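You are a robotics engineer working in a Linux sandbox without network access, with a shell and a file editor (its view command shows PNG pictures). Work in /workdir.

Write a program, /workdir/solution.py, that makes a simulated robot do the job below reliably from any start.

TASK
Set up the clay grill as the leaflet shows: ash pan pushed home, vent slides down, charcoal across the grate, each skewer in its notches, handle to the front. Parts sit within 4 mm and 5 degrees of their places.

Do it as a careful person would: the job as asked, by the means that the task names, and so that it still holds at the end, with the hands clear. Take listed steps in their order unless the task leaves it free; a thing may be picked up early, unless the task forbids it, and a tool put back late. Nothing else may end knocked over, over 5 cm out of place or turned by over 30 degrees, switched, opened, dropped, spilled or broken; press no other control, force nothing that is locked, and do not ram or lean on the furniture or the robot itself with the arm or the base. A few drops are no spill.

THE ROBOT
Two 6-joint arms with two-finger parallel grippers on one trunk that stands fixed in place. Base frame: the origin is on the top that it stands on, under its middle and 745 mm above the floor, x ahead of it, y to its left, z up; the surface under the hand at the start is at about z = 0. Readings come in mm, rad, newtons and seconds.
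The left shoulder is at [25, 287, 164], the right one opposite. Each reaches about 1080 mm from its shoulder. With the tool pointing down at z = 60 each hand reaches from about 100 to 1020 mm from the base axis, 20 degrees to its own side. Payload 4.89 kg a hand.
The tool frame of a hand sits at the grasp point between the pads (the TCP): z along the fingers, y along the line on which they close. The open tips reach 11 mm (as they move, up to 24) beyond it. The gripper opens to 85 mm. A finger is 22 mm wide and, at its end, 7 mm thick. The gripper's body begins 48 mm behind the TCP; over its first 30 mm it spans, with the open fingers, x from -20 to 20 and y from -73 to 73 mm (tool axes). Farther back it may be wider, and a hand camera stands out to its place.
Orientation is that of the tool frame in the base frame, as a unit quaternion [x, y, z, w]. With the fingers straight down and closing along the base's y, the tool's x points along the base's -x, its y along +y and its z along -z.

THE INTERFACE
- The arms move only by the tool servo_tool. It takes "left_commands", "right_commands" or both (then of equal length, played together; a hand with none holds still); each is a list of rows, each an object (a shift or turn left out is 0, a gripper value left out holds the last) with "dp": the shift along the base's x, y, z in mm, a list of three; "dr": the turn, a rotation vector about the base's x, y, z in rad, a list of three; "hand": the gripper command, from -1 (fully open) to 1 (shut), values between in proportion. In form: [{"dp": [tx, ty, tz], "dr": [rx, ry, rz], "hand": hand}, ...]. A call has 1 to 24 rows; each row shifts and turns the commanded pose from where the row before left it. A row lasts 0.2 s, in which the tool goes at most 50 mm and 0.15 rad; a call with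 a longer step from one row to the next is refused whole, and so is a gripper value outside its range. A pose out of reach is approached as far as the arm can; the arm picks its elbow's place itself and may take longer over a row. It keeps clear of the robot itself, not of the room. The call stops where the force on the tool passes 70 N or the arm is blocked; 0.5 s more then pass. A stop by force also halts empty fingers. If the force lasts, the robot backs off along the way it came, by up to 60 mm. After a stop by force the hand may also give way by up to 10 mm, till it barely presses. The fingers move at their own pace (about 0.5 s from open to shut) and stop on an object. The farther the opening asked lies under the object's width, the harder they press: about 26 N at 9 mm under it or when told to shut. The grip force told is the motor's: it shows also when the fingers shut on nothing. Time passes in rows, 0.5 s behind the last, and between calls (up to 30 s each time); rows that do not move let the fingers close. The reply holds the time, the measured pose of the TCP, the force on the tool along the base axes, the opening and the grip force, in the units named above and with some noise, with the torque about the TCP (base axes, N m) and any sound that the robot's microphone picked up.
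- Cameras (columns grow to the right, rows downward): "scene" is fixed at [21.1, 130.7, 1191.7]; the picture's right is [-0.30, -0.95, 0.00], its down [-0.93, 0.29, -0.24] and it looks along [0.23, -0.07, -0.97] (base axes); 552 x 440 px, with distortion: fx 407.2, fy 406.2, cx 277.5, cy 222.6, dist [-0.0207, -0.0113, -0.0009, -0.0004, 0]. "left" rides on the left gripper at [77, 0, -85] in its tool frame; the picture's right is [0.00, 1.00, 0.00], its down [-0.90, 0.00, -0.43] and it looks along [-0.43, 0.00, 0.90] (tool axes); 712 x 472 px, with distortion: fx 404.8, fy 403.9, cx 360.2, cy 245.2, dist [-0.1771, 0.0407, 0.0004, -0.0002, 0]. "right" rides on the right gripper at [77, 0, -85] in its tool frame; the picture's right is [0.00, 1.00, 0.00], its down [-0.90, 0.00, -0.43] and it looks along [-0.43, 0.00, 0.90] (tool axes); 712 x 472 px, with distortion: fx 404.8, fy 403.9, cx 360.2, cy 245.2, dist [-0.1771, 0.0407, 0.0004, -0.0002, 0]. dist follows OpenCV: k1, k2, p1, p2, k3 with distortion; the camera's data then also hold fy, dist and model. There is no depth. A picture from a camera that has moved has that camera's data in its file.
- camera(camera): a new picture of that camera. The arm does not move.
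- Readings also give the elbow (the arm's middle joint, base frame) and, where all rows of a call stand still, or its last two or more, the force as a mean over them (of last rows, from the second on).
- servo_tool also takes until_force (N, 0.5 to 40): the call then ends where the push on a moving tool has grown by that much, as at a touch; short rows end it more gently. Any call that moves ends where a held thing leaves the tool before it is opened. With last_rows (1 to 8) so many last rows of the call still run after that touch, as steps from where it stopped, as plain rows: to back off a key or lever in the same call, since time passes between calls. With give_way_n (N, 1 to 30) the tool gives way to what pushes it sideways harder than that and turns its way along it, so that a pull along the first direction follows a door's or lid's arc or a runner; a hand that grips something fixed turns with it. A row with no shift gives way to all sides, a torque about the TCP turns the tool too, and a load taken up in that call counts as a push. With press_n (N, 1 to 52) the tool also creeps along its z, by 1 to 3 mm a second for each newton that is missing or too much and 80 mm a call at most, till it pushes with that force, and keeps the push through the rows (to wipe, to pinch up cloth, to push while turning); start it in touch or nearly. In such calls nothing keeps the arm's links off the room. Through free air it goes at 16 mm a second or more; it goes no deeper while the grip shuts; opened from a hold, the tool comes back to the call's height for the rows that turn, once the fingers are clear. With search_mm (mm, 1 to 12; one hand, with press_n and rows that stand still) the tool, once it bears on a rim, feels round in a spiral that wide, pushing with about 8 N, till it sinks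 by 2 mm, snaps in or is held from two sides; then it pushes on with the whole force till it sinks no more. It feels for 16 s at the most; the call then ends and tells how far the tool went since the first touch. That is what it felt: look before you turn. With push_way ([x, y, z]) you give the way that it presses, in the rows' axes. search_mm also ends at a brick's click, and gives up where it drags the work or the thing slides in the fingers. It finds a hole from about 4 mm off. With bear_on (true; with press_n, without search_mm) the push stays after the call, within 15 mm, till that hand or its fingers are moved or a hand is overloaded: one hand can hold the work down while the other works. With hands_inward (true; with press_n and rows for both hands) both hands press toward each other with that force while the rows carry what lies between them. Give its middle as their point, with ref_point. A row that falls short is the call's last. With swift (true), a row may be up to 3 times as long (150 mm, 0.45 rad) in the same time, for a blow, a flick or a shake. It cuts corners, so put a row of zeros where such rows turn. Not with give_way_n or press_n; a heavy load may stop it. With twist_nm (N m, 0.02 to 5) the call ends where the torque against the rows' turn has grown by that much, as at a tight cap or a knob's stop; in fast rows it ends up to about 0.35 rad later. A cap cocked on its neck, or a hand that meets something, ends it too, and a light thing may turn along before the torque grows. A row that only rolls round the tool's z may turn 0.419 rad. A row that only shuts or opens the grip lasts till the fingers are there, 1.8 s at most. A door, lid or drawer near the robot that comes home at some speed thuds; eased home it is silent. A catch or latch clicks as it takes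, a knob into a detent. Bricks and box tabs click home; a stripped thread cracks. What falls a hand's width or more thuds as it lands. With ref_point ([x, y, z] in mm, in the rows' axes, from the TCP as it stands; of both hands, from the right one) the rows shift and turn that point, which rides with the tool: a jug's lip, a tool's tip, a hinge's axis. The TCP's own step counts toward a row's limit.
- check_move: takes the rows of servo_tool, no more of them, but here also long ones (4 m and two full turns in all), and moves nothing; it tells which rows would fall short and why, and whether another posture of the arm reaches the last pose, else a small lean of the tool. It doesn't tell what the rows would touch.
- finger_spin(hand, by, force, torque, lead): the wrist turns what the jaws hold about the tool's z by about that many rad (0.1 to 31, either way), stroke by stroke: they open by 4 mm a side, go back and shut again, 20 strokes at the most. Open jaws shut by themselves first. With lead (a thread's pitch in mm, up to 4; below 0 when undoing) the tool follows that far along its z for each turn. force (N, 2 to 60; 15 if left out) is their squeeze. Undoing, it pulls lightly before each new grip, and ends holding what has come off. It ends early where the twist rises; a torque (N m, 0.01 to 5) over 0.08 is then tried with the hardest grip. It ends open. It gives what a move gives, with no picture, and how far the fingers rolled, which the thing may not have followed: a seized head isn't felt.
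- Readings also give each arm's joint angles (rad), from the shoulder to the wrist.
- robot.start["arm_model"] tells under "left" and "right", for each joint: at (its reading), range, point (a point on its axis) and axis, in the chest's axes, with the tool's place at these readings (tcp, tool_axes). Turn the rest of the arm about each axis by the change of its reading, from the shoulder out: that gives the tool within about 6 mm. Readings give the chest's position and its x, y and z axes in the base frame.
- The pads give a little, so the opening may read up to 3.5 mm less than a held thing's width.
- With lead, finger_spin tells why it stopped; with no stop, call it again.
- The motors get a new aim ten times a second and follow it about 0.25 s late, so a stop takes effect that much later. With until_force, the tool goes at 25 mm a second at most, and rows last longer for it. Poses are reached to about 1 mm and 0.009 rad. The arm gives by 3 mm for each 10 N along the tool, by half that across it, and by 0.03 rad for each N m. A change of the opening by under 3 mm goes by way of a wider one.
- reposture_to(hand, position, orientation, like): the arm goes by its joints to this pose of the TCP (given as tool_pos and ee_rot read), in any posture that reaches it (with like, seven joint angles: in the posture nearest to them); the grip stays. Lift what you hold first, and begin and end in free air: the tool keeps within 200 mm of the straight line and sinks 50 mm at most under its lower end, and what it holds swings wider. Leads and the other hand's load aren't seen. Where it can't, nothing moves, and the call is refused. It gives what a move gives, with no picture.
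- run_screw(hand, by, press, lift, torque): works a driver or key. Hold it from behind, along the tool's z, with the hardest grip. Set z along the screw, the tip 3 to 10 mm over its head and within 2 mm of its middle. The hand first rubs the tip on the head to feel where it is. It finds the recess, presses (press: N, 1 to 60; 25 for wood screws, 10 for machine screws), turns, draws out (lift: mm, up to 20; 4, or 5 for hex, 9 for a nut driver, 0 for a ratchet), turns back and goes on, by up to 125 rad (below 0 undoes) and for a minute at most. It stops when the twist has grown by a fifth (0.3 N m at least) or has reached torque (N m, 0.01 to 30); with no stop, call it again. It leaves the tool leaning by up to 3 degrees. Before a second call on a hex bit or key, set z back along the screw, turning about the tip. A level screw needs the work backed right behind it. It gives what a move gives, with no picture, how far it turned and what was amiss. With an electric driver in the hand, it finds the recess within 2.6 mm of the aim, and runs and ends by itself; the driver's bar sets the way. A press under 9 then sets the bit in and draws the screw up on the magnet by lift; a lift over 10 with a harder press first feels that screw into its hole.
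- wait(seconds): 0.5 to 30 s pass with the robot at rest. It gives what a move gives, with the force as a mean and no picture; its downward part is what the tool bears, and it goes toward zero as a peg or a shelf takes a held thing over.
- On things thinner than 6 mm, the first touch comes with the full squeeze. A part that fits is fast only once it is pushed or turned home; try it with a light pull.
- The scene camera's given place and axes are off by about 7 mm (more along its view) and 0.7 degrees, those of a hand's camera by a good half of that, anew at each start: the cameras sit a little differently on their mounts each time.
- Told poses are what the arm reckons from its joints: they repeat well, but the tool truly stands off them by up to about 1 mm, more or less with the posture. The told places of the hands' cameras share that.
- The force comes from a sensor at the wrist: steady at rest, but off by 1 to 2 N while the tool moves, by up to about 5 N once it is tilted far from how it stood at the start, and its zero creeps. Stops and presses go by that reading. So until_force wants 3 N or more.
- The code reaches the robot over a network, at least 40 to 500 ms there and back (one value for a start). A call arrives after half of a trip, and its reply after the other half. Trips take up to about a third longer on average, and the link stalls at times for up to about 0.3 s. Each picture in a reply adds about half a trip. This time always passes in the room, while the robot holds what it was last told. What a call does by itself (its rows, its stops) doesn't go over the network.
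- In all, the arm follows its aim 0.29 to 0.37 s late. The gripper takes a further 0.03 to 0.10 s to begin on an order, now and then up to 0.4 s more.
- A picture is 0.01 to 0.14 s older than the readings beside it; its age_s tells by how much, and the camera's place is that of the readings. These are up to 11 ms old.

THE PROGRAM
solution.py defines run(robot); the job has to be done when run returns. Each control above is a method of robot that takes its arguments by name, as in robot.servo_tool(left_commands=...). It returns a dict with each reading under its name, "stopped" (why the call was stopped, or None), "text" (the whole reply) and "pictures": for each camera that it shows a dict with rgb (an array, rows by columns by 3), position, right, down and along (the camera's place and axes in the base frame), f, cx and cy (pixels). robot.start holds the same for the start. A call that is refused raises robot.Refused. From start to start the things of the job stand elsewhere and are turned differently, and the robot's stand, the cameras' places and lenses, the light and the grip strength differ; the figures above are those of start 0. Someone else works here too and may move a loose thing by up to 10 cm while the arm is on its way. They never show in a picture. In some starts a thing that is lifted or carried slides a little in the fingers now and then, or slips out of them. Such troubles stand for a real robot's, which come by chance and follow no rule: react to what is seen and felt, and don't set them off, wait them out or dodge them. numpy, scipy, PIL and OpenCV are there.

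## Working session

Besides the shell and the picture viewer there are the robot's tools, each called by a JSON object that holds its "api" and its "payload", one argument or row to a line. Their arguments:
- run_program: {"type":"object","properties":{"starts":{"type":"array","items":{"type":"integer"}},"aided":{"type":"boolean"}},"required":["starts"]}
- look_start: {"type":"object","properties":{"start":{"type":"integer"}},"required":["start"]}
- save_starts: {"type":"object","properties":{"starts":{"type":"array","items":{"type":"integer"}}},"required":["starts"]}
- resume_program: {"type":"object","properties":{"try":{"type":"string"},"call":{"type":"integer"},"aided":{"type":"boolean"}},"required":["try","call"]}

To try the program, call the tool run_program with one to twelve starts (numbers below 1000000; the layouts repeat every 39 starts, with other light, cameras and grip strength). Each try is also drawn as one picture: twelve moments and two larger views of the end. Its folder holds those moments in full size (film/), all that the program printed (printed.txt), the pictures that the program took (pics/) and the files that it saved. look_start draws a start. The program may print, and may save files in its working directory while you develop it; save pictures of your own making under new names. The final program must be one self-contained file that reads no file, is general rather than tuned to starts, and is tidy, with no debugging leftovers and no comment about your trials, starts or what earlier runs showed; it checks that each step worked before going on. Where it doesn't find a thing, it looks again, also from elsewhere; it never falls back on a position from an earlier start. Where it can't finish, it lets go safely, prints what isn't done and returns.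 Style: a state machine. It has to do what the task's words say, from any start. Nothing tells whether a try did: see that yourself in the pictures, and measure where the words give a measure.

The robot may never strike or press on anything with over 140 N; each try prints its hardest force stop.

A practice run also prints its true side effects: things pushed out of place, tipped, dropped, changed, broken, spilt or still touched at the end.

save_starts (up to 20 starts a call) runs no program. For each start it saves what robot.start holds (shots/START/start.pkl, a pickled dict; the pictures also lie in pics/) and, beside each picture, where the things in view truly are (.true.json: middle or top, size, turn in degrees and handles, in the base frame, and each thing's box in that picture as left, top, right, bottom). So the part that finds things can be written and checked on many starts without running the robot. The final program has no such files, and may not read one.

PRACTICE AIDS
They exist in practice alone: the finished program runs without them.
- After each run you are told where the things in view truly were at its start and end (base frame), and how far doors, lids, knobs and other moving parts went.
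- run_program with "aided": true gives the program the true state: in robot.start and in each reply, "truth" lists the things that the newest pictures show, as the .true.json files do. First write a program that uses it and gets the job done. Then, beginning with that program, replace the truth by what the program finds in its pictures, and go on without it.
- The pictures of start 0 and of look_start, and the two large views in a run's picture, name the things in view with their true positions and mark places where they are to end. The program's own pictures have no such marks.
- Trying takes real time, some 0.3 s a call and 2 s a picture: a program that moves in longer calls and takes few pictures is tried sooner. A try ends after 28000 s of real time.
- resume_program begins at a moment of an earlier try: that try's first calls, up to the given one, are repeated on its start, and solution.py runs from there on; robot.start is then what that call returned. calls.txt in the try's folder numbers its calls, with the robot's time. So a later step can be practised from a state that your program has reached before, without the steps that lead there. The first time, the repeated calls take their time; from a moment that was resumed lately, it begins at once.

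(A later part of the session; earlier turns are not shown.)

```bash
cd /workdir && cat dev/src/60_workshop.py dev/src_054/62_plan.py
```

```text
# ----------------------------------------------------------------------------------- the workshop

TABLE, MAST = box(1500, 1500, (-60, -3)), box(46, 46, (0, 175)) + box(18, 18, (0, 1200))
PARKS = [np.array([swing, -0.4, 1.6, 1.2, math.pi / 2, 0]) for swing in (-0.6, -1.1, -0.1, 0.3)]


class Workshop:
    """The table with what is known to stand on it, and the two hands, of which one works at a time."""

    def __init__(self, robot):
        self.robot = robot
        self.hands = [Hand(robot, name) for name in ("left", "right")]
        self.things, self.seated = [], {}
        self.grill, self.leaflet = None, None
        self.extent = np.zeros((0, 2))
        self.unknown = box((330, 1500), 1500, (0, 280)) + box((200, 330), 1500, (0, 70))

    def other(self, hand):
        return self.hands[hand is self.hands[0]]

    def all(self, *shapes):
        return [thing for thing in self.things if thing.shape in shapes]

    def loose(self, *shapes):
        """The things of some shapes, or of all, that are neither the grill nor seated in it."""
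        return [thing for thing in (self.all(*shapes) if shapes else self.things)
                if thing is not self.grill and thing not in self.seated.values()]

    def unseat(self, thing):
        self.seated = {name: other for name, other in self.seated.items() if other is not thing}

    def remove(self, thing):
        self.unseat(thing)
        self.things.remove(thing)

    def solid(self, *without):
        """The things that stand in the room, as far as they can hide others."""
        return union(thing.solid() for thing in self.things if thing.shape is not DISH and thing not in without)

    def bed(self, *without):
        """All on which a part may come to lie."""
        return self.solid(self.leaflet, *without) + union(dish.solid() for dish in self.all(DISH))

    def room(self, *without):
        """All that a hand must not meet."""
        return TABLE + MAST + self.unknown + self.solid(*without) + union(dish.solid() for dish in self.all(DISH))

    def fence(self):
        """Bars the table to the left and right of the known things, and the room's corner behind it."""
        points = np.vstack([self.extent] + [thing.balls()[:, :2] for thing in self.things])
        self.extent = np.array([points.min(0), points.max(0)])
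        right, left = self.extent[:, 1] + (-130, 100)
        back = self.leaflet.balls()[:, 0].max() - 30
        self.unknown = (box((330, 1500), (left, 1500), (0, 280)) + box((200, 330), (left, 1500), (0, 70))
                        + box((330, 1500), (-1500, right), (0, 100)) + box((200, 330), (-1500, right), (0, 70))
                        + box((back, 1500), (-1500, self.grill.pose[1, 3] - 420), (0, 1500)))

    def base(self, goal):
        """The frame in which a goal is given: the table's, the grill's, or that of the part which bears it."""
        if not goal.name:
            return np.eye(4)
        pose, yaw = self.seated.get(goal.on, self.grill).pose, yaw_of(self.grill.pose)
        return standing(*pose[:2, 3], yaw + wrapped(2 * (yaw_of(pose) - yaw)) / 2)

    def covered(self, goal):
        """Whether a goal lies under the rim frame, where less of it shows and the frame's play blurs its place."""
        return "rim frame" in self.seated and goal.place[2, 3] < 100

    def in_slot(self, thing):
        return thing.shape in (PAN, SLIDE) and self.grill.solid().gap(thing.balls()) < -2

    def follow_grill(self, views, spread, cover=Solid(), far=0):
        """Fits the grill anew by its rim or the frame on it, and with it all that is seated in it.

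        It is sought as far as given from its old place. Its height is fitted too, for the arms differ a little,
        but is not kept. Returns the support of the fit.
        """
        crown = self.seated.get("rim frame", self.grill)
        copy = Placed(crown.shape, crown.pose)
        ticks = range(-far, far + 1, 35)
        starts = [shift(x, y) @ crown.pose for x in ticks for y in ticks if far]
        near, wide = spread_of(spread, spread / 2, spread / 3.5), spread_of(10, 7, 0.7)
        fit = refit(views, copy, self.solid(crown) + cover, near, wide, starts)
        if fit.share > SURE:
            change = shift(z=crown.pose[2, 3] - copy.pose[2, 3]) @ copy.pose @ inverse(crown.pose)
            for thing in (self.grill, *self.seated.values()):
                thing.pose = change @ thing.pose
        return fit

    def ground(self, pose):
        """The height of what lies under a place: the dish's floor or the table."""
        point = np.array([[*pose[:2, 3], 2.0]])
        return 5.0 * any(dish.solid().distance(point)[0] < 0 for dish in self.all(DISH))

    def space(self, hand, other_joints=None):
        other = self.other(hand)
        other_balls = other.balls(other.joints if other_joints is None else other_joints)
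        load = hand.load.balls() if hand.load else None
        return Space(hand.arm, self.room(), other_balls, [min(hand.gap, FULL_GAP)], load)

    def travel(self, hand, pose):
        """Takes a hand to a pose past the other arm as it stands. Returns whether there was a way."""
        space = self.space(hand)
        legs = space.route(hand.aim, pose) if space.clearance(pose) >= 1 else None
        for leg in legs or ():
            hand.move(leg)
        return legs is not None

    def parks(self, hand, poses=()):
        """The joint angles at which a hand can wait while the other is at some poses, the best first."""
        for joints in PARKS:
            if Space(self.other(hand).arm, Solid(), hand.balls(joints), [FULL_GAP]).least(poses, 2) >= 2:
                yield joints

    def park(self, hand, joints):
        return hand.is_at(joints) or self.travel(hand, hand.arm.tool(joints))

    def retire(self, hand):
        return any(self.park(hand, joints) for joints in PARKS[:2])

    def reach(self, hand, pose, then=()):
        """Takes a hand to a pose, with the other arm clear of it and of the poses to follow.

        Returns whether there was a way.
        """
        other = self.other(hand)
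        for joints in sorted(self.parks(other, [pose, *then]), key=other.is_at, reverse=True):
            if self.space(hand, joints).clearance(pose) < 1:
                continue
            parked = self.park(other, joints) or self.retire(hand) and self.park(other, joints)
            if parked and self.travel(hand, pose):
                return True
        return False

    def look(self, hand):
        picture = self.robot.camera(camera=hand.name)["pictures"][hand.name]
        arms = union(each.arm.solid(each.joints) for each in self.hands) + MAST
        return View(picture, hand.pose[:3, 3], hand.mount, hand.gap, arms)

    def look_from(self, hand, poses):
        """A view from the first of some tool poses that a hand can reach, as a list of one or none."""
        for pose in poses:
            if self.space(hand, PARKS[1]).clearance(pose) > MARGIN and self.reach(hand, pose):
                return [self.look(hand)]
        return []

    def look_down(self, hand, x, y, height):
        """A view of the table from above a spot or, near the arm's column, from a little farther out."""
        spot = np.array([x, y, 0.0])
        out = unit(spot - hand.arm.base * (1, 1, 0))
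        return self.look_from(hand, [station(spot + height * Z + far * out, spot, heading)
                                     for heading in (0, 0.8, -0.8) for far in (0, 50, 100, 150)])

    def look_at(self, hand, target, offset):
        """A view of a target from an offset, with the hand turned as little as may be."""
        now = math.atan2(-hand.aim[1, 0], -hand.aim[0, 0])
        headings = sorted(np.arange(8) * math.pi / 4, key=lambda way: abs(wrapped(way - now)))
        return self.look_from(hand, [station(target + scale * np.asarray(offset), target, heading)
                                     for scale in (1, 1.3) for heading in headings])

    def look_near(self, target, offsets):
        """Such views by whichever hand can take them, the one that is nearer first."""
        views = []
        for offset in offsets:
            first, second = sorted(self.hands, key=lambda hand: math.dist(hand.pose[:3, 3], target))
            views += self.look_at(first, target, offset) or self.look_at(second, target, offset)
        return views

    def look_into(self, goal, ways):
        """Views of a goal's place, from the side that shows it best and turned from there by some angles."""
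        offsets = [(self.grill.pose @ turn(Z, way))[:3, :3] @ goal.seen_from for way in ways]
        return self.look_near((self.base(goal) @ goal.place)[:3, 3], offsets)


# -------------------------------------------------------------------------------- grips and goals

Grip = namedtuple("Grip", "tool width opening release cost lifts", defaults=(True,))
Goal = namedtuple("Goal", "name shape place entries seen_from push short on nudge",
                  defaults=(None, 5.0, 3.5, None, 0.0))
Plan = namedtuple("Plan", "cost thing hand grip goal poses")
STANDOFF, LIFT = 70.0, 22.0
SIDESTEPS = [(0, 0)] + [far * turn(Z, way * math.pi / 4)[:2, 0] for far in (12, 28) for way in range(8)]


def grips_at(shape, tip, yaw, pitches, width, best=0, cost=0.0, roll=0, spare=(22, 10)):
    """Grips whose lowest finger corner is at a point; the pitch turns them about the closing line.

    With yaw 0 they close along y, the camera on the side of -x, and a pitch above 0 leans the
    hand toward +x. A grip costs more the less the camera sees of the part in it.
    """
    grips, release = [], width + (3.6 if shape is LOG else 5)
    for pitch, extra in itertools.product(pitches, spare):
        lean, opening = pitch * DEG, min(width + extra, FULL_GAP)
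        corner = 4 + 7 * (math.cos(lean) + abs(math.sin(lean)))
        tool = (shift(*tip) @ turn(Z, yaw * DEG) @ turn(X, roll * DEG) @ shift(z=corner) @ turn(Y, lean)
                @ DOWN @ shift(z=11 - tip_reach(width)))
        if shape.solid.gap(moved_balls(tool, hand_balls(opening))) > 1.5:
            price = cost + abs(pitch - best) / 10 + 2 * (extra != spare[0])
            grips += [Grip(spin @ tool, width, opening, release, price) for spin in shape.turns]
    return grips


def slide_grips():
    """Grips on the tab, by which the slide can go in, and others, by which it can be set elsewhere or upright."""
    grips = []
    for z, cost in ((8, 0), (19, 2)):
        grips += grips_at(SLIDE, (7, 0, z), 0, (-15, -8, 0, 7, 13, 20, 30, 35), 10, 12, cost, spare=(18, 10))
        grips += grips_at(SLIDE, (7, 0, z), 180, (-30, -20, -10, 0, 8, 15), 10, -15, cost + 3, spare=(18, 10))
    for yaw, way in ((0, 1), (180, -1)):
        steep = way * np.array([45, 60, 75, 90])
        grips += grips_at(SLIDE, (4, 0, 14), yaw, steep, 10, cost=4, spare=(14,))
        grips += grips_at(SLIDE, (-13.5, 0, 17), yaw, -steep, 50, cost=6, spare=(14,))
    for y, yaw in itertools.product((-18, 18), (-90, 90)):
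        grips += grips_at(SLIDE, (-13.5, y, 22), yaw, (0, 20, -20, *steep, *-steep), 3, cost=6, spare=(14,))
    return grips


def skewer_grips(shape):
    """Grips across two pieces of the food, which is soft; the thin stick can only be taken with the full squeeze."""
    depths = (4 - shape.height, 0), (-5, 1), (-2.5, 4)
    return [grip for y, yaw, (z, cost) in itertools.product((-13, 13), (-90, 90), depths)
            for grip in grips_at(shape, (0, y, z), yaw, (-45, -30, -15, 0, 15, 30, 45), 2 * shape.height,
                                 cost=cost + 2 * (y * yaw < 0), spare=(16, 9))]


GRIPS = {
    PAN: grips_at(PAN, (0, -62, 3), -90, (-10, 0, 10, 18, 22, 26, 30, 35, 40), 7.6, best=30)
    + grips_at(PAN, (0, -62, 3), 90, (-30, -22, -15, -8, 0, 10), 7.6, best=-20, cost=3),
    SLIDE: slide_grips(),
    GRATE: grips_at(GRATE, (0, 0, 8), 90, (-50, -40, -30, -20, -10, 0, 10, 20, 30, 40, 50), 70, spare=(15,)),
    LOG: grips_at(LOG, (0, 0, -7.5), 90, (-20, -10, 0, 10, 20, 30), 41)
    + grips_at(LOG, (0, 0, -13), 90, (-45, -30, -15, 0, 15, 30, 45), 41)
    + grips_at(LOG, (0, 0, -3.5), 90, (0,), 41, cost=12, spare=(22, 6))
    + [grip for roll in (-30, 30)
       for grip in grips_at(LOG, (0, 0, -1), 90, (-20, 0, 20), 35.6, cost=3, roll=roll, spare=(10,))],
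    FRAME: [grip for side in (-1, 1)
            for grip in grips_at(FRAME, (-24 * side, -60.5, 3.5), 90 - 90 * side, (0,), 22)],
    BAR: [grip for x, cost in ((-22, 0), (22, 1), (-44, 3), (44, 4))
          for grip in grips_at(BAR, (x, 0, 2.5), 0, (-20, 0, 12, 24, 34), 12, 5, cost, spare=(18, 10))],
    **{shape: skewer_grips(shape) for shape in SKEWERS},
}

# In the grill only the fingertips reach a log or the rim frame: enough to slide it, not to lift it.
DRAGS = {
    LOG: [grip._replace(lifts=False) for roll in (0, -3, 3, -6, 6) for tip, cost in ((-2, 0), (-1, 4))
          for grip in grips_at(LOG, (0, 0, tip), 90, (0,), 41, cost=cost, roll=roll, spare=(7,))],
    FRAME: [grip._replace(lifts=False) for x, yaw, tip in itertools.product((0, -45, 45), (0, 180), (6, 8, 10))
            for grip in grips_at(FRAME, (x, -60.5, tip), yaw, (0,), 22, cost=tip + abs(x) / 20, spare=(14,))],
}

# The shut fingers beside the leaflet's left or right edge, half way up.
PUSH_GAP = 10.0
PUSHES = {side: grips_at(LEAFLET, (side * (223.5 + PUSH_GAP), -1, 125), 90, (-35, -25, -15), 0, spare=(0,))
          for side in (-1, 1)}


# A toppled slide that the hand can't set quite upright is let go tipped, but so that it falls onto its foot.
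TIPS = {SLIDE: [shift(z=7) @ turn(axis, 18 * DEG) for axis in (X, -X, Y, -Y)]}


def from_above(height):
    return [[shift(z=height), shift()]]


def slide_goal(name, side):
    entries = [[shift(8 * side, 0, 54), shift(z=46), shift()]]
    return Goal(name, SLIDE, standing(140.5 * side, 0, (1 - side) * math.pi / 2, 30), entries, (120 * side, 0, 200))


def log_goal(name, side):
    """An outer log is let down tipped a little about its inner edge, which keeps the knuckles off the rim.

    It is let go wide of its place and then nudged there, or the opening finger would shove the grate by its rib.
    """
    edge = shift(55.7 * side, 0, 64)
    tipped = shift(3 * side) @ edge @ turn(Y, -3.5 * DEG * side) @ inverse(edge)
    return Goal(name, LOG, shift(66 * side, 0, 81.8), [[shift(z=70) @ tipped, tipped]], (-66 * side or 70, 0, 200),
                short=8, nudge=-4.5 * side)


def pan_entry(side):
    """The slot is hardly wider than the pan: one corner goes in first and rests on its wall, then the other."""
    corner = (72, -8, 5), (72, 7, 5), (77, 7, 5), (77, 8, 0)
    return [*(standing(side * x, depth - 67.5, side * yaw * DEG, 5) @ shift(-75 * side, -47.3)
              for x, depth, yaw in corner), shift(0, -95, 5), shift(0, -25, 2), shift(z=1.5)]


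# The leaflet's steps in order. Places are in the grill's frame: x to the right from its front, y back.
GOALS = [
    Goal("ash pan", PAN, shift(0, -24.7, 26), [pan_entry(-1), pan_entry(1)], (0, -120, 200), push=6),
    slide_goal("right vent slide", 1),
    slide_goal("left vent slide", -1),
    Goal("grate", GRATE, shift(z=58), from_above(74), (60, 25, 220)),
    log_goal("left log", -1),
    log_goal("right log", 1),
    log_goal("middle log", 0),
    Goal("rim frame", FRAME, shift(z=103), from_above(30), (70, 90, 220), short=10.3),
    *(Goal(name + " bar", BAR, shift(0, y, 119), from_above(28), (0, -2 * y, 200), short=5.5, on="rim frame")
      for name, y in (("back", 55), ("front", -55))),
    *(Goal(shape.name, shape, shift(x, 0, 130), from_above(30), (-1.6 * x or 100, 0, 190), push=3.5, short=5)
      for shape, x in zip(SKEWERS, (-66, 0, 66))),
]

# Where nothing loose may stand while a part goes in, in the grill's frame.
LANES = {PAN: box(92, (-250, -68), (22, 130)), SLIDE: doubled(box((125, 178), 40, (24, 130)))}


def entry_poses(goal, base):
    """The part's poses from the first point of its entry to its place."""
    return [base @ step @ goal.place for step in goal.entries[0]]


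def fits(gap, grip):
    """Whether the fingers' gap is that of a grip on its thing."""
    return max(grip.width - 3.5, 1) < gap < grip.width + 2


def backed(tool, distance=STANDOFF):
    return tool @ shift(z=-distance)


def lift_off(arm, solid, thing, grip):
    """The tool poses on which a thing comes clear: straight up or, under an overhang, aside first; or None."""
    tool, skin = thing.pose @ grip.tool, moved_balls(thing.pose, thing.shape.skin)
    space = Space(arm, solid, None, [grip.width], moved_balls(inverse(tool), skin))
    best, most = None, -2.5
    for x, y in SIDESTEPS:
        rise = next((z for z in np.arange(LIFT, 120, 10) if solid.gap(moved_balls(shift(x, y, z), skin)) > 8), LIFT)
        way = [step @ tool for step in (shift(z=4), shift(x, y, 4), shift(x, y, rise))]
        room = space.least(stepwise(way, 4), most)
        if room > most + 0.5:
            best, most = way, room
        if most > 2:
            break
    return best


def pick_room(arm, solid, thing, grip):
    """The free room of a grip on a thing, and the tool poses that belong to it."""
    tool = thing.pose @ grip.tool
    poses = [tool, backed(tool, 15), backed(tool, 40), shift(z=LIFT) @ tool, backed(tool)]
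    room = Space(arm, solid, None, (grip.width, grip.opening)).least(poses[:4])
    if room > 0:
        room = min(room, Space(arm, solid + thing.solid(), None, (FULL_GAP,)).clearance(poses[4]))
    return room, poses


def place_room(arm, solid, loose, grip, goal, base):
    """The free room for a grip on the way into a goal; the part itself only minds loose things."""
    parts = entry_poses(goal, base)
    parts[-1] = shift(z=goal.short - 1 if goal.name and goal.short > 5 else 0) @ parts[-1]
    way = stepwise(parts, 35)[::-1]
    poses = [part @ grip.tool for part in way] + [backed(parts[-1] @ grip.tool)]
    room = Space(arm, solid, None, (grip.width, grip.release)).least(poses, -3.0)
    return min(room, *(loose.gap(moved_balls(part, goal.shape.balls)) for part in way)), poses


def crowding(room):
    """The cost of having little room."""
    return 12 / (1 + room)


class Planner:
    """Chooses the part, the hand and the grip for a goal, or a move that makes it possible."""

    def __init__(self, shop):
        self.shop = shop
        self.failures = Counter()

    def shun(self, plan):
        """Makes a grip that has failed dearer."""
        self.failures[plan.hand, id(plan.grip)] += 1

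    def grips(self, shape, choice=GRIPS):
        """Each hand with each grip on a shape, and what that costs in itself."""
        return [(grip.cost + 3 * self.failures[hand, id(grip)], hand, grip)
                for hand, grip in itertools.product(self.shop.hands, choice.get(shape, ()))]

    def bother(self, hand, poses):
        """The cost of keeping the other arm clear while a hand goes through some poses; None where it can't be."""
        joints = next(self.shop.parks(self.shop.other(hand), [poses[0], *poses[-2:]]), None)
        return None if joints is None else 4 * (joints[0] > PARKS[0][0])

    def takes(self, thing, grips, *without):
        """Those of some grips by which a thing can be taken where it stands, with their poses."""
        solid = self.shop.room(thing, *without)
        for cost, hand, grip in grips:
            room, poses = pick_room(hand.arm, solid, thing, grip)
            if room > 1.5 and (bother := self.bother(hand, poses)) is not None:
                blind = solid.crossed(moved(poses[2], CAMERA_MOUNT[:3, 3]), poses[0][None, :3, 3])[0]
                yield cost + crowding(room) + bother + 3 * blind, hand, grip, poses

    def puts(self, thing, hand, grip, goal, *without):
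        """The ways in which a grip can bring a thing to a goal: cost, turned goal and poses."""
        shop = self.shop
        solid, base = shop.room(thing, *without), shop.base(goal)
        loose = MAST + union(other.solid() for other in shop.loose() if other not in (thing, *without))
        for spin, entry in itertools.product(thing.shape.turns, goal.entries):
            turned = goal._replace(place=goal.place @ spin, entries=[entry])
            room, poses = place_room(hand.arm, solid, loose, grip, turned, base)
            if room > 0.5 and (bother := self.bother(hand, poses)) is not None:
                yield crowding(room) + bother, turned, poses

    def plans(self, thing, takes, goal):
        for cost, hand, grip, first in takes:
            for more, turned, second in self.puts(thing, hand, grip, goal):
                swing = np.abs(hand.arm.solve(first[0]) - hand.arm.solve(second[0])).max()
                yield Plan(cost + more + swing / 4, thing, hand, grip, turned, first)

    def cheapest(self, plans):
        """The cheapest plan for which there is a way to carry the thing."""
        for plan in sorted(plans, key=lambda plan: plan.cost)[:12]:
            arm, solid = plan.hand.arm, self.shop.room(plan.thing)
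            load = moved_balls(inverse(plan.grip.tool), plan.thing.shape.balls)
            hover = entry_poses(plan.goal, self.shop.base(plan.goal))[0] @ plan.grip.tool
            if self.shop.in_slot(plan.thing):
                return plan
            lift = lift_off(arm, solid, plan.thing, plan.grip)
            if lift and Space(arm, solid, None, [plan.grip.width], load).route(lift[-1], hover):
                return plan
        return None

    def direct(self, things, goal):
        return self.cheapest(plan for thing in things
                             for plan in self.plans(thing, self.takes(thing, self.grips(thing.shape)), goal))

    def drag(self, thing, goal):
        """A plan that slides a thing the last bit to its place or, where it lies on an edge, to just over it."""
        own, height = inverse(self.shop.base(goal)) @ thing.pose, goal.place[2, 3]
        over = own @ inverse(standing(*own[:2, 3], yaw_of(own), height)) if own[2, 3] > height + 3.5 else shift()
        goal = goal._replace(entries=[[over, over]], short=0, nudge=0)
        plans = [plan for plan in self.plans(thing, self.takes(thing, self.grips(thing.shape, DRAGS)), goal)
                 if apart(thing.pose, self.shop.base(goal) @ plan.goal.place)[1] < 20 * DEG]
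        return min(plans, key=lambda plan: plan.cost, default=None)

    def spots(self, thing, near):
        """Goals on free places of the table, the nearest first."""
        shop, shape = self.shop, thing.shape
        lanes = union(lane for part, lane in LANES.items() if part is not shape and shop.loose(part))
        taken = (shop.solid(thing) + union(dish.solid() for dish in shop.all(DISH)) + MAST + shop.unknown
                 + lanes.at(shop.grill.pose))
        (x0, y0), (x1, y1) = (200, shop.extent[0, 1]), shop.extent[1] - (60, 0)
        points = itertools.product(np.arange(x0, x1, 40), np.arange(y0, y1, 40))
        for x, y in sorted(points, key=lambda point: math.dist(point, near[:2])):
            for yaw in np.arange(0, 360 // len(shape.turns), 30) * DEG:
                pose = standing(x, y, yaw, shape.height)
                balls = moved_balls(pose, shape.balls)
                inside = ((balls[:, :2] > (x0, y0)) & (balls[:, :2] < (x1, y1))).all()
                if inside and taken.gap(balls) > 20:
                    tips = [pose @ tip @ inverse(pose) for tip in TIPS.get(shape, ()) if thing.pose[2, 2] < 0.7]
                    yield Goal(None, shape, pose, [[shift(z=25) @ way, way] for way in (shift(), *tips)], short=10)

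    def detour(self, thing, takes, goal=None):
        """A plan that sets a thing down where it is out of the way, or from where it can go to a goal."""
        takes = sorted(takes, key=lambda take: take[0])
        seating = sorted((cost + more, hand.name, id(grip), hand, grip)
                         for cost, hand, grip in (self.grips(thing.shape) if goal else ())
                         for more, *_ in self.puts(thing, hand, grip, goal))
        seating = [(cost, hand, grip) for cost, _, _, hand, grip in seating]
        if not takes or goal and not seating:
            return None
        found = []
        for spot in self.spots(thing, thing.pose[:3, 3]):
            later = next(self.takes(Placed(thing.shape, spot.place), seating or self.grips(thing.shape), thing), None)
            plan = later and next(self.plans(thing, takes, spot), None)
            if plan:
                found.append(plan._replace(cost=plan.cost + later[0]))
            if len(found) == 25:
                break
        return self.cheapest(found)

    def blockers(self, thing, goal):
        """The loose things without which a thing could be taken and brought to its goal."""
        shop, grips = self.shop, self.grips(thing.shape)
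        others = [other for other in shop.loose() if other is not thing and other.shape in GRIPS]
        places = thing.pose[:3, 3], entry_poses(goal, shop.grill.pose)[0][:3, 3]
        others.sort(key=lambda other: min(math.dist(other.pose[:3, 3], place) for place in places))

        def works(without):
            return any(self.takes(thing, grips, *without)) and any(
                any(self.puts(thing, hand, grip, goal, *without)) for _, hand, grip in grips)

        if not works(others):
            return []
        for other in others[::-1]:
            if works([each for each in others if each is not other]):
                others.remove(other)
        return others

    def push_needed(self):
        """The side from which the leaflet has to be pushed to leave the ash pan's lane, and how far."""
        grill, leaflet = self.shop.grill, self.shop.leaflet
        side = math.copysign(1, moved(inverse(leaflet.pose), grill.pose[:3, 3])[0])
        lane = LANES[PAN].at(inverse(leaflet.pose) @ grill.pose)
        return side, next((far for far in range(0, 60, 3)
                           if lane.gap(moved_balls(shift(-side * far), LEAFLET.balls)) > 0), 60)

    def next_move(self, goal):
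        """The plan that brings a goal nearer: straight in, by way of a new grip, or after clearing the way."""
        things = self.shop.loose(goal.shape)
        places = [(self.shop.grill.pose @ each.place)[:2, 3] for each in GOALS if each.shape is goal.shape]
        things = [thing for thing in things
                  if any(math.dist(thing.pose[:2, 3], place) < 70 for place in places)] or things
        plan = self.direct(things, goal)
        for thing in things:
            plan = plan or self.detour(thing, self.takes(thing, self.grips(thing.shape)), goal)
        for thing in things:
            for other in () if plan else self.blockers(thing, goal):
                plan = plan or self.detour(other, self.takes(other, self.grips(other.shape)))
        return plan

    def set_down(self, plan):
        """A plan that brings the thing in the hand to a free place on the table."""
        hand, thing = plan.hand, plan.thing
        grip = plan.grip._replace(tool=inverse(hand.load.pose))
        for spot in self.spots(thing, hand.pose[:3, 3]):
            for _, goal, poses in self.puts(thing, hand, grip, spot):
                if self.shop.space(hand, PARKS[1]).route(hand.aim, poses[-2]):
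                    return plan._replace(goal=goal)
        return None
```

```bash
cd /workdir && cat dev/src/30_arm.py dev/src/40_hand.py
```

```text
# ------------------------------------------------------------------------------- the robot's body

FULL_GAP = 85.0
DOWN = turn(Y, math.pi)
LINK_BEADS = block_diag(*(np.linspace((1, 0), (0, 1), count) for count in (4, 4, 14, 4, 12, 5, 4, 4)))


def tip_reach(gap):
    """How far the finger tips stand beyond the grasp point; they swing on a link."""
    return math.sqrt(57.15 ** 2 - ((gap - 10) / 2) ** 2) - 32.95


def finger_joints(gap):
    """The finger tip's reach, and the ends of one finger's outer and inner link."""
    half, tip = gap / 2, tip_reach(gap)
    outer = np.array([[0, half + 24, tip - 45], [0, 56 + 0.1 * gap, -60 - 0.32 * gap]])
    inner = np.array([[0, half + 8, tip - 44], [0, 13, -70]])
    return tip, outer, inner


def finger_pads(gap):
    tip = tip_reach(gap)
    return doubled(box(11, (gap / 2, gap / 2 + 7), (tip - 37.5, tip)))


def finger_mounts(gap):
    """What carries the pads, as the hand's own camera has it in the way."""
    tip, outer, inner = finger_joints(gap)
    back = box(7.5, (gap / 2 + 7, gap / 2 + 13.5), (tip - 40, tip - 4))
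    knuckle = box(14, (gap / 2, gap / 2 + 32), (tip - 56, tip - 37))
    return doubled(back + knuckle + beam(*outer, 14, 8) + beam(*inner, 19.5, 7))


@functools.lru_cache(maxsize=200)
def hand_balls(gap):
    """The gripper and its camera, in the tool frame."""
    tip, outer, inner = finger_joints(gap)
    half = gap / 2
    finger = [beads([x, half + 3.5, tip - 3.5], [x, half + 3.5, tip - 34], 3.5, 6)
              for x in (-7.5, -2.5, 2.5, 7.5)]
    for side in (-1, 1):
        finger += [beads([4 * side, half + 9, tip - 11], [4 * side, half + 9, tip - 36], 4, 4),
                   beads(*(outer + 7 * side * X), 8, 5), beads(*(inner + 12 * side * X), 8, 4)]
    finger = np.vstack(finger)
    collar = [(26 * math.cos(a), 26 * math.sin(a), -114, 12) for a in np.arange(8) * math.pi / 4]
    body = [(0, 0, -68, 20), (0, 22, -85, 21), (0, -22, -85, 21), (0, 0, -138, 38),
            (81, 0, -98, 20), (52, 0, -117, 10), (-43, 0, -93, 16), (-43, 0, -110, 16)]
    return np.vstack([finger, finger * [1, -1, 1, 1], collar, body])


def bulk_of(balls):
    """A hand's balls without those of the finger pads."""
    return balls[balls[:, 3] > 5]


class Linkage:
    """Kinematics of one arm, with its elbow up and its wrist pointing outward."""

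    def __init__(self, start, name):
        model = start["arm_model"][name]
        points = np.array(model["point"])
        self.side = 1 if name == "left" else -1
        self.base = points[0] + start["chest position"]
        self.limits = np.delete(np.array(model["range"]), 2, axis=0)
        across = np.array(model["axis"][1])
        flat = points - np.outer(points @ across, across)
        self.upper, self.fore = np.linalg.norm(flat[3:5] - flat[2:4], axis=1)
        self.offset = abs((points[5] - points[0]) @ across)
        self.wrist = abs((points[6] - points[5]) @ model["axis"][5])
        self.hand = abs((model["tcp"] - points[5]) @ model["axis"][6])

    def skeleton(self, joints):
        """Elbow and wrist in the arm's plane, the ways across it and along the wrist, the tool."""
        heading = -self.side * joints[0]
        out = np.array([math.cos(heading), math.sin(heading), 0])
        across = np.array([-out[1], out[0], 0])
        leans = joints[1], joints[1] + joints[2], joints[1] + joints[2] - joints[3] + math.pi / 2
        upper, fore, along = (math.sin(lean) * out + math.cos(lean) * Z for lean in leans)
        elbow = self.base + self.upper * upper
        wrist = elbow + self.fore * fore
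        inward = -self.side * across
        under = math.cos(leans[2]) * out - math.sin(leans[2]) * Z
        tool_z = math.sin(joints[4]) * under + math.cos(joints[4]) * inward
        aside = math.cos(joints[4]) * under - math.sin(joints[4]) * inward
        tool_x = -math.cos(joints[5]) * along - math.sin(joints[5]) * aside
        tool = shift(*(wrist + self.offset * inward + self.wrist * along + self.hand * tool_z))
        tool[:3, :3] = np.c_[tool_x, np.cross(tool_z, tool_x), tool_z]
        return elbow, wrist, inward, along, tool

    def tool(self, joints):
        return self.skeleton(joints)[4]

    def solve(self, tool):
        """The joint angles for a tool pose, or None where it is out of reach."""
        tool_x, tool_z = tool[:3, 0], tool[:3, 2]
        centre = tool[:3, 3] - self.hand * tool_z - self.base
        radius = math.hypot(*centre[:2])
        if radius < self.offset + 10:
            return None
        heading = math.atan2(centre[1], centre[0]) + self.side * math.asin(self.offset / radius)
        out = np.array([math.cos(heading), math.sin(heading), 0])
        inward = self.side * np.array([out[1], -out[0], 0])
        bend = math.acos(np.clip(tool_z @ inward, -1, 1))
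        lean = math.atan2(-tool_z[2], tool_z @ out)
        along = math.sin(lean) * out + math.cos(lean) * Z
        wrist = centre - self.wrist * along
        far, high = wrist @ out, wrist[2]
        cosine = (far ** 2 + high ** 2 - self.upper ** 2 - self.fore ** 2) / (2 * self.upper * self.fore)
        if abs(cosine) > 1:
            return None
        elbow = math.acos(cosine)
        shoulder = math.atan2(far, high) - math.atan2(
            self.fore * math.sin(elbow), self.upper + self.fore * cosine)
        under = math.cos(lean) * out - math.sin(lean) * Z
        aside = math.cos(bend) * under - math.sin(bend) * inward
        return np.array([wrapped(-self.side * heading), shoulder, elbow,
                         shoulder + elbow - lean + math.pi / 2, bend,
                         math.atan2(-tool_x @ aside, -tool_x @ along)])

    def slack(self, joints):
        """The least angle to the end of a joint's range, a stretched elbow or a stretched wrist."""
        return min((joints - self.limits[:, 0]).min() - 0.05, (self.limits[:, 1] - joints).min() - 0.05,
                   joints[2] - 0.22, joints[4] - 0.45, math.pi - 0.45 - joints[4])

    def links(self, joints):
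        """Column, shoulder, upper arm, elbow, forearm and three wrist links: ends and radius."""
        elbow, wrist, inward, along, tool = self.skeleton(joints)
        base, corner = self.base, wrist + self.offset * inward
        centre = corner + self.wrist * along
        return [(base - 130 * Z, base + 20 * Z, 62), (base + 40 * inward, base + 158 * inward, 60),
                (base + 138 * inward, elbow + 138 * inward, 50),
                (elbow + 27 * inward, elbow + 147 * inward, 56),
                (elbow + 7 * inward, wrist + 7 * inward, 40),
                (wrist - 13 * inward, wrist + 127 * inward, 41),
                (corner - 10 * along, centre + 10 * along, 41),
                (centre - 20 * tool[:3, 2], centre + 80 * tool[:3, 2], 41)]

    def balls(self, joints):
        """The links as balls, in groups: column and shoulder, upper arm, forearm, wrist."""
        ends = np.array([[*start, radius, *end, radius] for start, end, radius in self.links(joints)])
        return np.split(LINK_BEADS @ ends.reshape(-1, 4), (8, 22, 38))

    def solid(self, joints):
        return union(beam(start, end, radius).grown([0, 0, 0.7 * radius])
                     for start, end, radius in self.links(joints))


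def joint_angles(reply, name):
    return np.delete(np.array(reply[name + "_joint angles"], float), 2)


# ---------------------------------------------------------------------------------- moving a hand

MARGIN = 18.0


class Setback(Exception):
    """A step has not gone as planned; the job may still go on."""


class Hand:
    """One arm with its gripper and its camera."""

    def __init__(self, robot, name):
        self.robot, self.name = robot, name
        self.arm = Linkage(robot.start, name)
        self.mount = Placed(None, CAMERA_MOUNT)
        self.load, self.held_gap = None, 0.0
        self.read(robot.start)
        self.aim = self.pose

    def read(self, reply):
        self.pose = shift(*reply[self.name + "_tool_pos"])
        self.pose[:3, :3] = Rotation.from_quat(reply[self.name + "_ee_rot"]).as_matrix()
        self.joints = joint_angles(reply, self.name)
        self.gap = reply[self.name + "_finger_gap"]
        self.squeeze = reply[self.name + "_grasp_force"]

    def send(self, rows, **options):
        reply = self.robot.servo_tool(**{self.name + "_commands": rows}, **options)
        self.read(reply)
        return reply["stopped"]

    def follow(self, path, step=40.0, spin=0.12, **options):
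        """Goes through the poses. Returns why it stopped short of the last, or None."""
        poses = [self.aim]
        for goal in path:
            start = poses[-1]
            distance, angle = apart(start, goal)
            count = max(1, math.ceil(distance / step), math.ceil(angle / spin))
            poses += [between(start, goal, (i + 1) / count) for i in range(count)]
        for first in range(0, len(poses) - 1, 24):
            part = poses[first:first + 25]
            steps = [difference(*pair) for pair in zip(part, part[1:])]
            stop = self.send([{"dp": dp.tolist(), "dr": dr.tolist()} for dp, dr in steps], **options)
            distance, angle = apart(self.pose, part[-1])
            if stop or distance > 6 or angle > 0.06:
                self.aim = self.pose
                return stop or "the arm fell short"
            self.aim = part[-1]
        return None

    def move(self, path, **options):
        """Goes through the poses, where nothing should be in the way."""
        stop = self.follow(path, **options)
        if stop:
            raise Setback(f"the {self.name} hand stopped on its way: {stop}")
        step, spin = difference(self.aim, self.pose)
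        aim = turn(spin * (np.abs(spin) > 0.009), 1) @ self.aim
        aim[:3, 3] = self.aim[:3, 3] + step * (np.abs(step) > 1.0)
        self.aim = aim

    def feel_to(self, path, step, target):
        """Goes through the poses slowly, and no farther than to a touch."""
        stop = self.follow(path, step=step, until_force=7)
        if stop and apart(self.pose, path[-1])[0] > 3:
            raise Setback(f"the {self.name} hand stopped before {target}: {stop}")

    def set_gap(self, gap):
        self.send([{"hand": float(np.clip(1 - 2 * gap / FULL_GAP, -1, 1))}])

    def pinch(self, width):
        """Closes the fingers on soft food, just so far that they hold it without a dent."""
        for gap in width - np.arange(0.8, 3.4, 0.5):
            self.set_gap(gap + 6)
            self.set_gap(gap)
            if self.squeeze > 2.4:
                break

    def is_at(self, joints):
        return np.abs(joints - self.joints).max() < 0.1

    def holds(self):
        """Whether the fingers press on something between them."""
        return self.gap > 1 and self.squeeze > 0.6

    def balls(self, joints):
        hand = moved_balls(self.arm.tool(joints), bulk_of(hand_balls(FULL_GAP)))
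        return np.vstack(self.arm.balls(joints) + [hand])


class Space:
    """What an arm has to keep clear of: the things in the room, the other arm and itself."""

    def __init__(self, arm, solid, other, gaps, load=None):
        self.arm, self.solid, self.other, self.load = arm, solid, other, load
        self.hand = np.vstack([hand_balls(gap) for gap in gaps])

    def clearance(self, tool):
        """The free room in mm at a tool pose. The robot won't come as near to itself as to things."""
        joints = self.arm.solve(tool)
        if joints is None:
            return -math.inf
        shoulder, upper, fore, wrist = self.arm.balls(joints)
        hand = moved_balls(tool, self.hand)
        bulk, links, root = bulk_of(hand), np.r_[upper, fore, wrist], np.r_[shoulder, upper]
        own = [ball_gap(bulk, upper) - 38, ball_gap(bulk, shoulder) - 20, ball_gap(wrist, root) - 36]
        if self.other is not None:
            own.append(ball_gap(np.r_[links, bulk], self.other) - 45)
            root = np.r_[root, self.other]
        free = [2 * min(own) + 2, 400 * self.arm.slack(joints), self.solid.gap(hand), self.solid.gap(links) - 10]
        if self.load is not None:
            load = moved_balls(tool, self.load)
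            free += [self.solid.gap(load), ball_gap(load, root) - 5]
        return min(free)

    def least(self, poses, floor=0.0):
        """The least free room at some tool poses; it stops at the first that is under a floor."""
        room = math.inf
        for pose in poses:
            room = min(room, self.clearance(pose))
            if room < floor:
                break
        return room

    def passes(self, path, margin):
        """Whether the arm can follow the poses in one posture, and with that much room."""
        joints = [self.arm.solve(pose) for pose in path]
        if any(angles is None for angles in joints) or np.abs(np.diff(joints, axis=0)).max() > 0.7:
            return False
        return self.least(path[::-4] + path, margin) >= margin

    def route(self, start, end):
        """A clear way between two tool poses, as a list of legs, or None."""
        return self.low_route(start, end) or self.winding_route(start, end)

    def low_route(self, start, end):
        """The lowest clear way that goes up, round the arm's column and down."""
        base = self.arm.base
        tight = [min(self.clearance(pose) - 1, 6) for pose in (start, end)]
        for rise, radius in itertools.product((None, 0, 25, 60, 110, 180), (0, 340, 420)):
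            height = -math.inf if rise is None else max(start[2, 3], end[2, 3]) + rise
            ends = [raised(pose, base, height, radius) for pose in (start, end)]
            legs = [straight(start, ends[0]), straight(ends[1], end)]
            if not all(len(leg) == 1 or self.passes(leg, room) for leg, room in zip(legs, tight)):
                continue
            for middle in swings(base, *ends):
                if self.passes(middle, MARGIN):
                    return [leg[1:] for leg in (legs[0], middle, legs[1]) if len(leg) > 1]
        return None

    def winding_route(self, start, end):
        """A way where two trees of joint moves meet, grown at random from its two ends."""
        ends = [self.arm.solve(pose) for pose in (start, end)]
        if any(joints is None for joints in ends):
            return None
        rooms = [min(self.clearance(pose) - 1, 6) for pose in (start, end)]

        def free(joints):
            need = min(MARGIN, *(room + 50 * stride(joints, own) for room, own in zip(rooms, ends)))
            return self.clearance(self.arm.tool(joints)) >= need

        def advance(tree, aim):
            way = min(tree, key=lambda way: stride(way[-1], aim))
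            steps = list(itertools.takewhile(free, joint_line(way[-1], aim)))
            tree += [way + [joints] for joints in steps[::-6]]
            return way + steps[-1:]

        random = np.random.default_rng(0)
        trees = [[ends[0]]], [[ends[1]]]
        for attempt in range(300):
            side, aim = attempt % 2, ends[0] + random.random() * (ends[1] - ends[0])
            aim += random.normal((0, -0.2, -0.1, -0.3, 0, 0), (0.5, 0.25, 0.35, 0.2, 0.2, 1.2))
            aim[3] = aim[1] + aim[2] + random.normal(0, 0.3)
            first = advance(trees[side], aim)
            second = advance(trees[1 - side], first[-1])
            if stride(first[-1], second[-1]) < 1e-6:
                way = (first + second[-2::-1])[::1 - 2 * side]
                legs = []
                while len(way) > 1:
                    skip = next((i for i in range(len(way) - 1, 1, -1)
                                 if all(map(free, joint_line(way[0], way[i])))), 1)
                    legs.append([self.arm.tool(joints) for joints in joint_line(way[0], way[skip])])
                    way = way[skip:]
                return legs + [[end]]
        return None


def stride(first, second):
    """How far apart two sets of joint angles are, with the wrist counting less."""
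    return float(np.linalg.norm((first - second) * (1, 1, 0.8, 0.45, 0.35, 0.3)))


def joint_line(start, end):
    return np.linspace(start, end, math.ceil(stride(start, end) / 0.033) + 1)[1:]


def raised(pose, base, height, radius):
    """A pose brought up to a height and out to a distance from the arm's column."""
    out = pose[:2, 3] - base[:2]
    out = unit(out) * max(0.0, radius - np.linalg.norm(out))
    return shift(*out, max(0.0, height - pose[2, 3])) @ pose


def straight(start, end, step=20.0):
    count = math.ceil(apart(start, end)[0] / step - 1e-6)
    return [start] + [between(start, end, (i + 1) / count) for i in range(count)]


def stepwise(poses, step):
    """Poses at most a step apart on the way through some others."""
    return poses[:1] + [pose for pair in zip(poses, poses[1:]) for pose in straight(*pair, step)[1:]]


def twist_of(tool):
    x, y, z, w = Rotation.from_matrix((tool @ DOWN)[:3, :3]).as_quat()
    return wrapped(2 * math.atan2(z, w))


def swings(base, start, end):
    """Ways round the arm's column, with the tool turning either way; a level load stays level."""
    polar = np.array([(math.hypot(*out[:2]), math.atan2(out[1], out[0]), out[2])
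                      for out in (start[:3, 3] - base, end[:3, 3] - base)])
    twists = twist_of(start), twist_of(end)
    leans = [turn(Z, -twist) @ pose for twist, pose in zip(twists, (start, end))]
    reach, heading, height = polar[1] - polar[0]
    length = math.hypot(reach, heading * polar[:, 0].max(), height)
    short = wrapped(twists[1] - twists[0])
    for spin in (short, short - math.copysign(2 * math.pi, short)):
        count = max(1, math.ceil(length / 28), math.ceil((abs(spin) + apart(*leans)[1]) / 0.115))
        path = []
        for share in np.linspace(0, 1, count + 1):
            far, way, high = polar[0] + share * (polar[1] - polar[0])
            pose = turn(Z, twists[0] + share * spin) @ between(*leans, share)
            pose[:3, 3] = base + (far * math.cos(way), far * math.sin(way), high)
            path.append(pose)
        yield path
```

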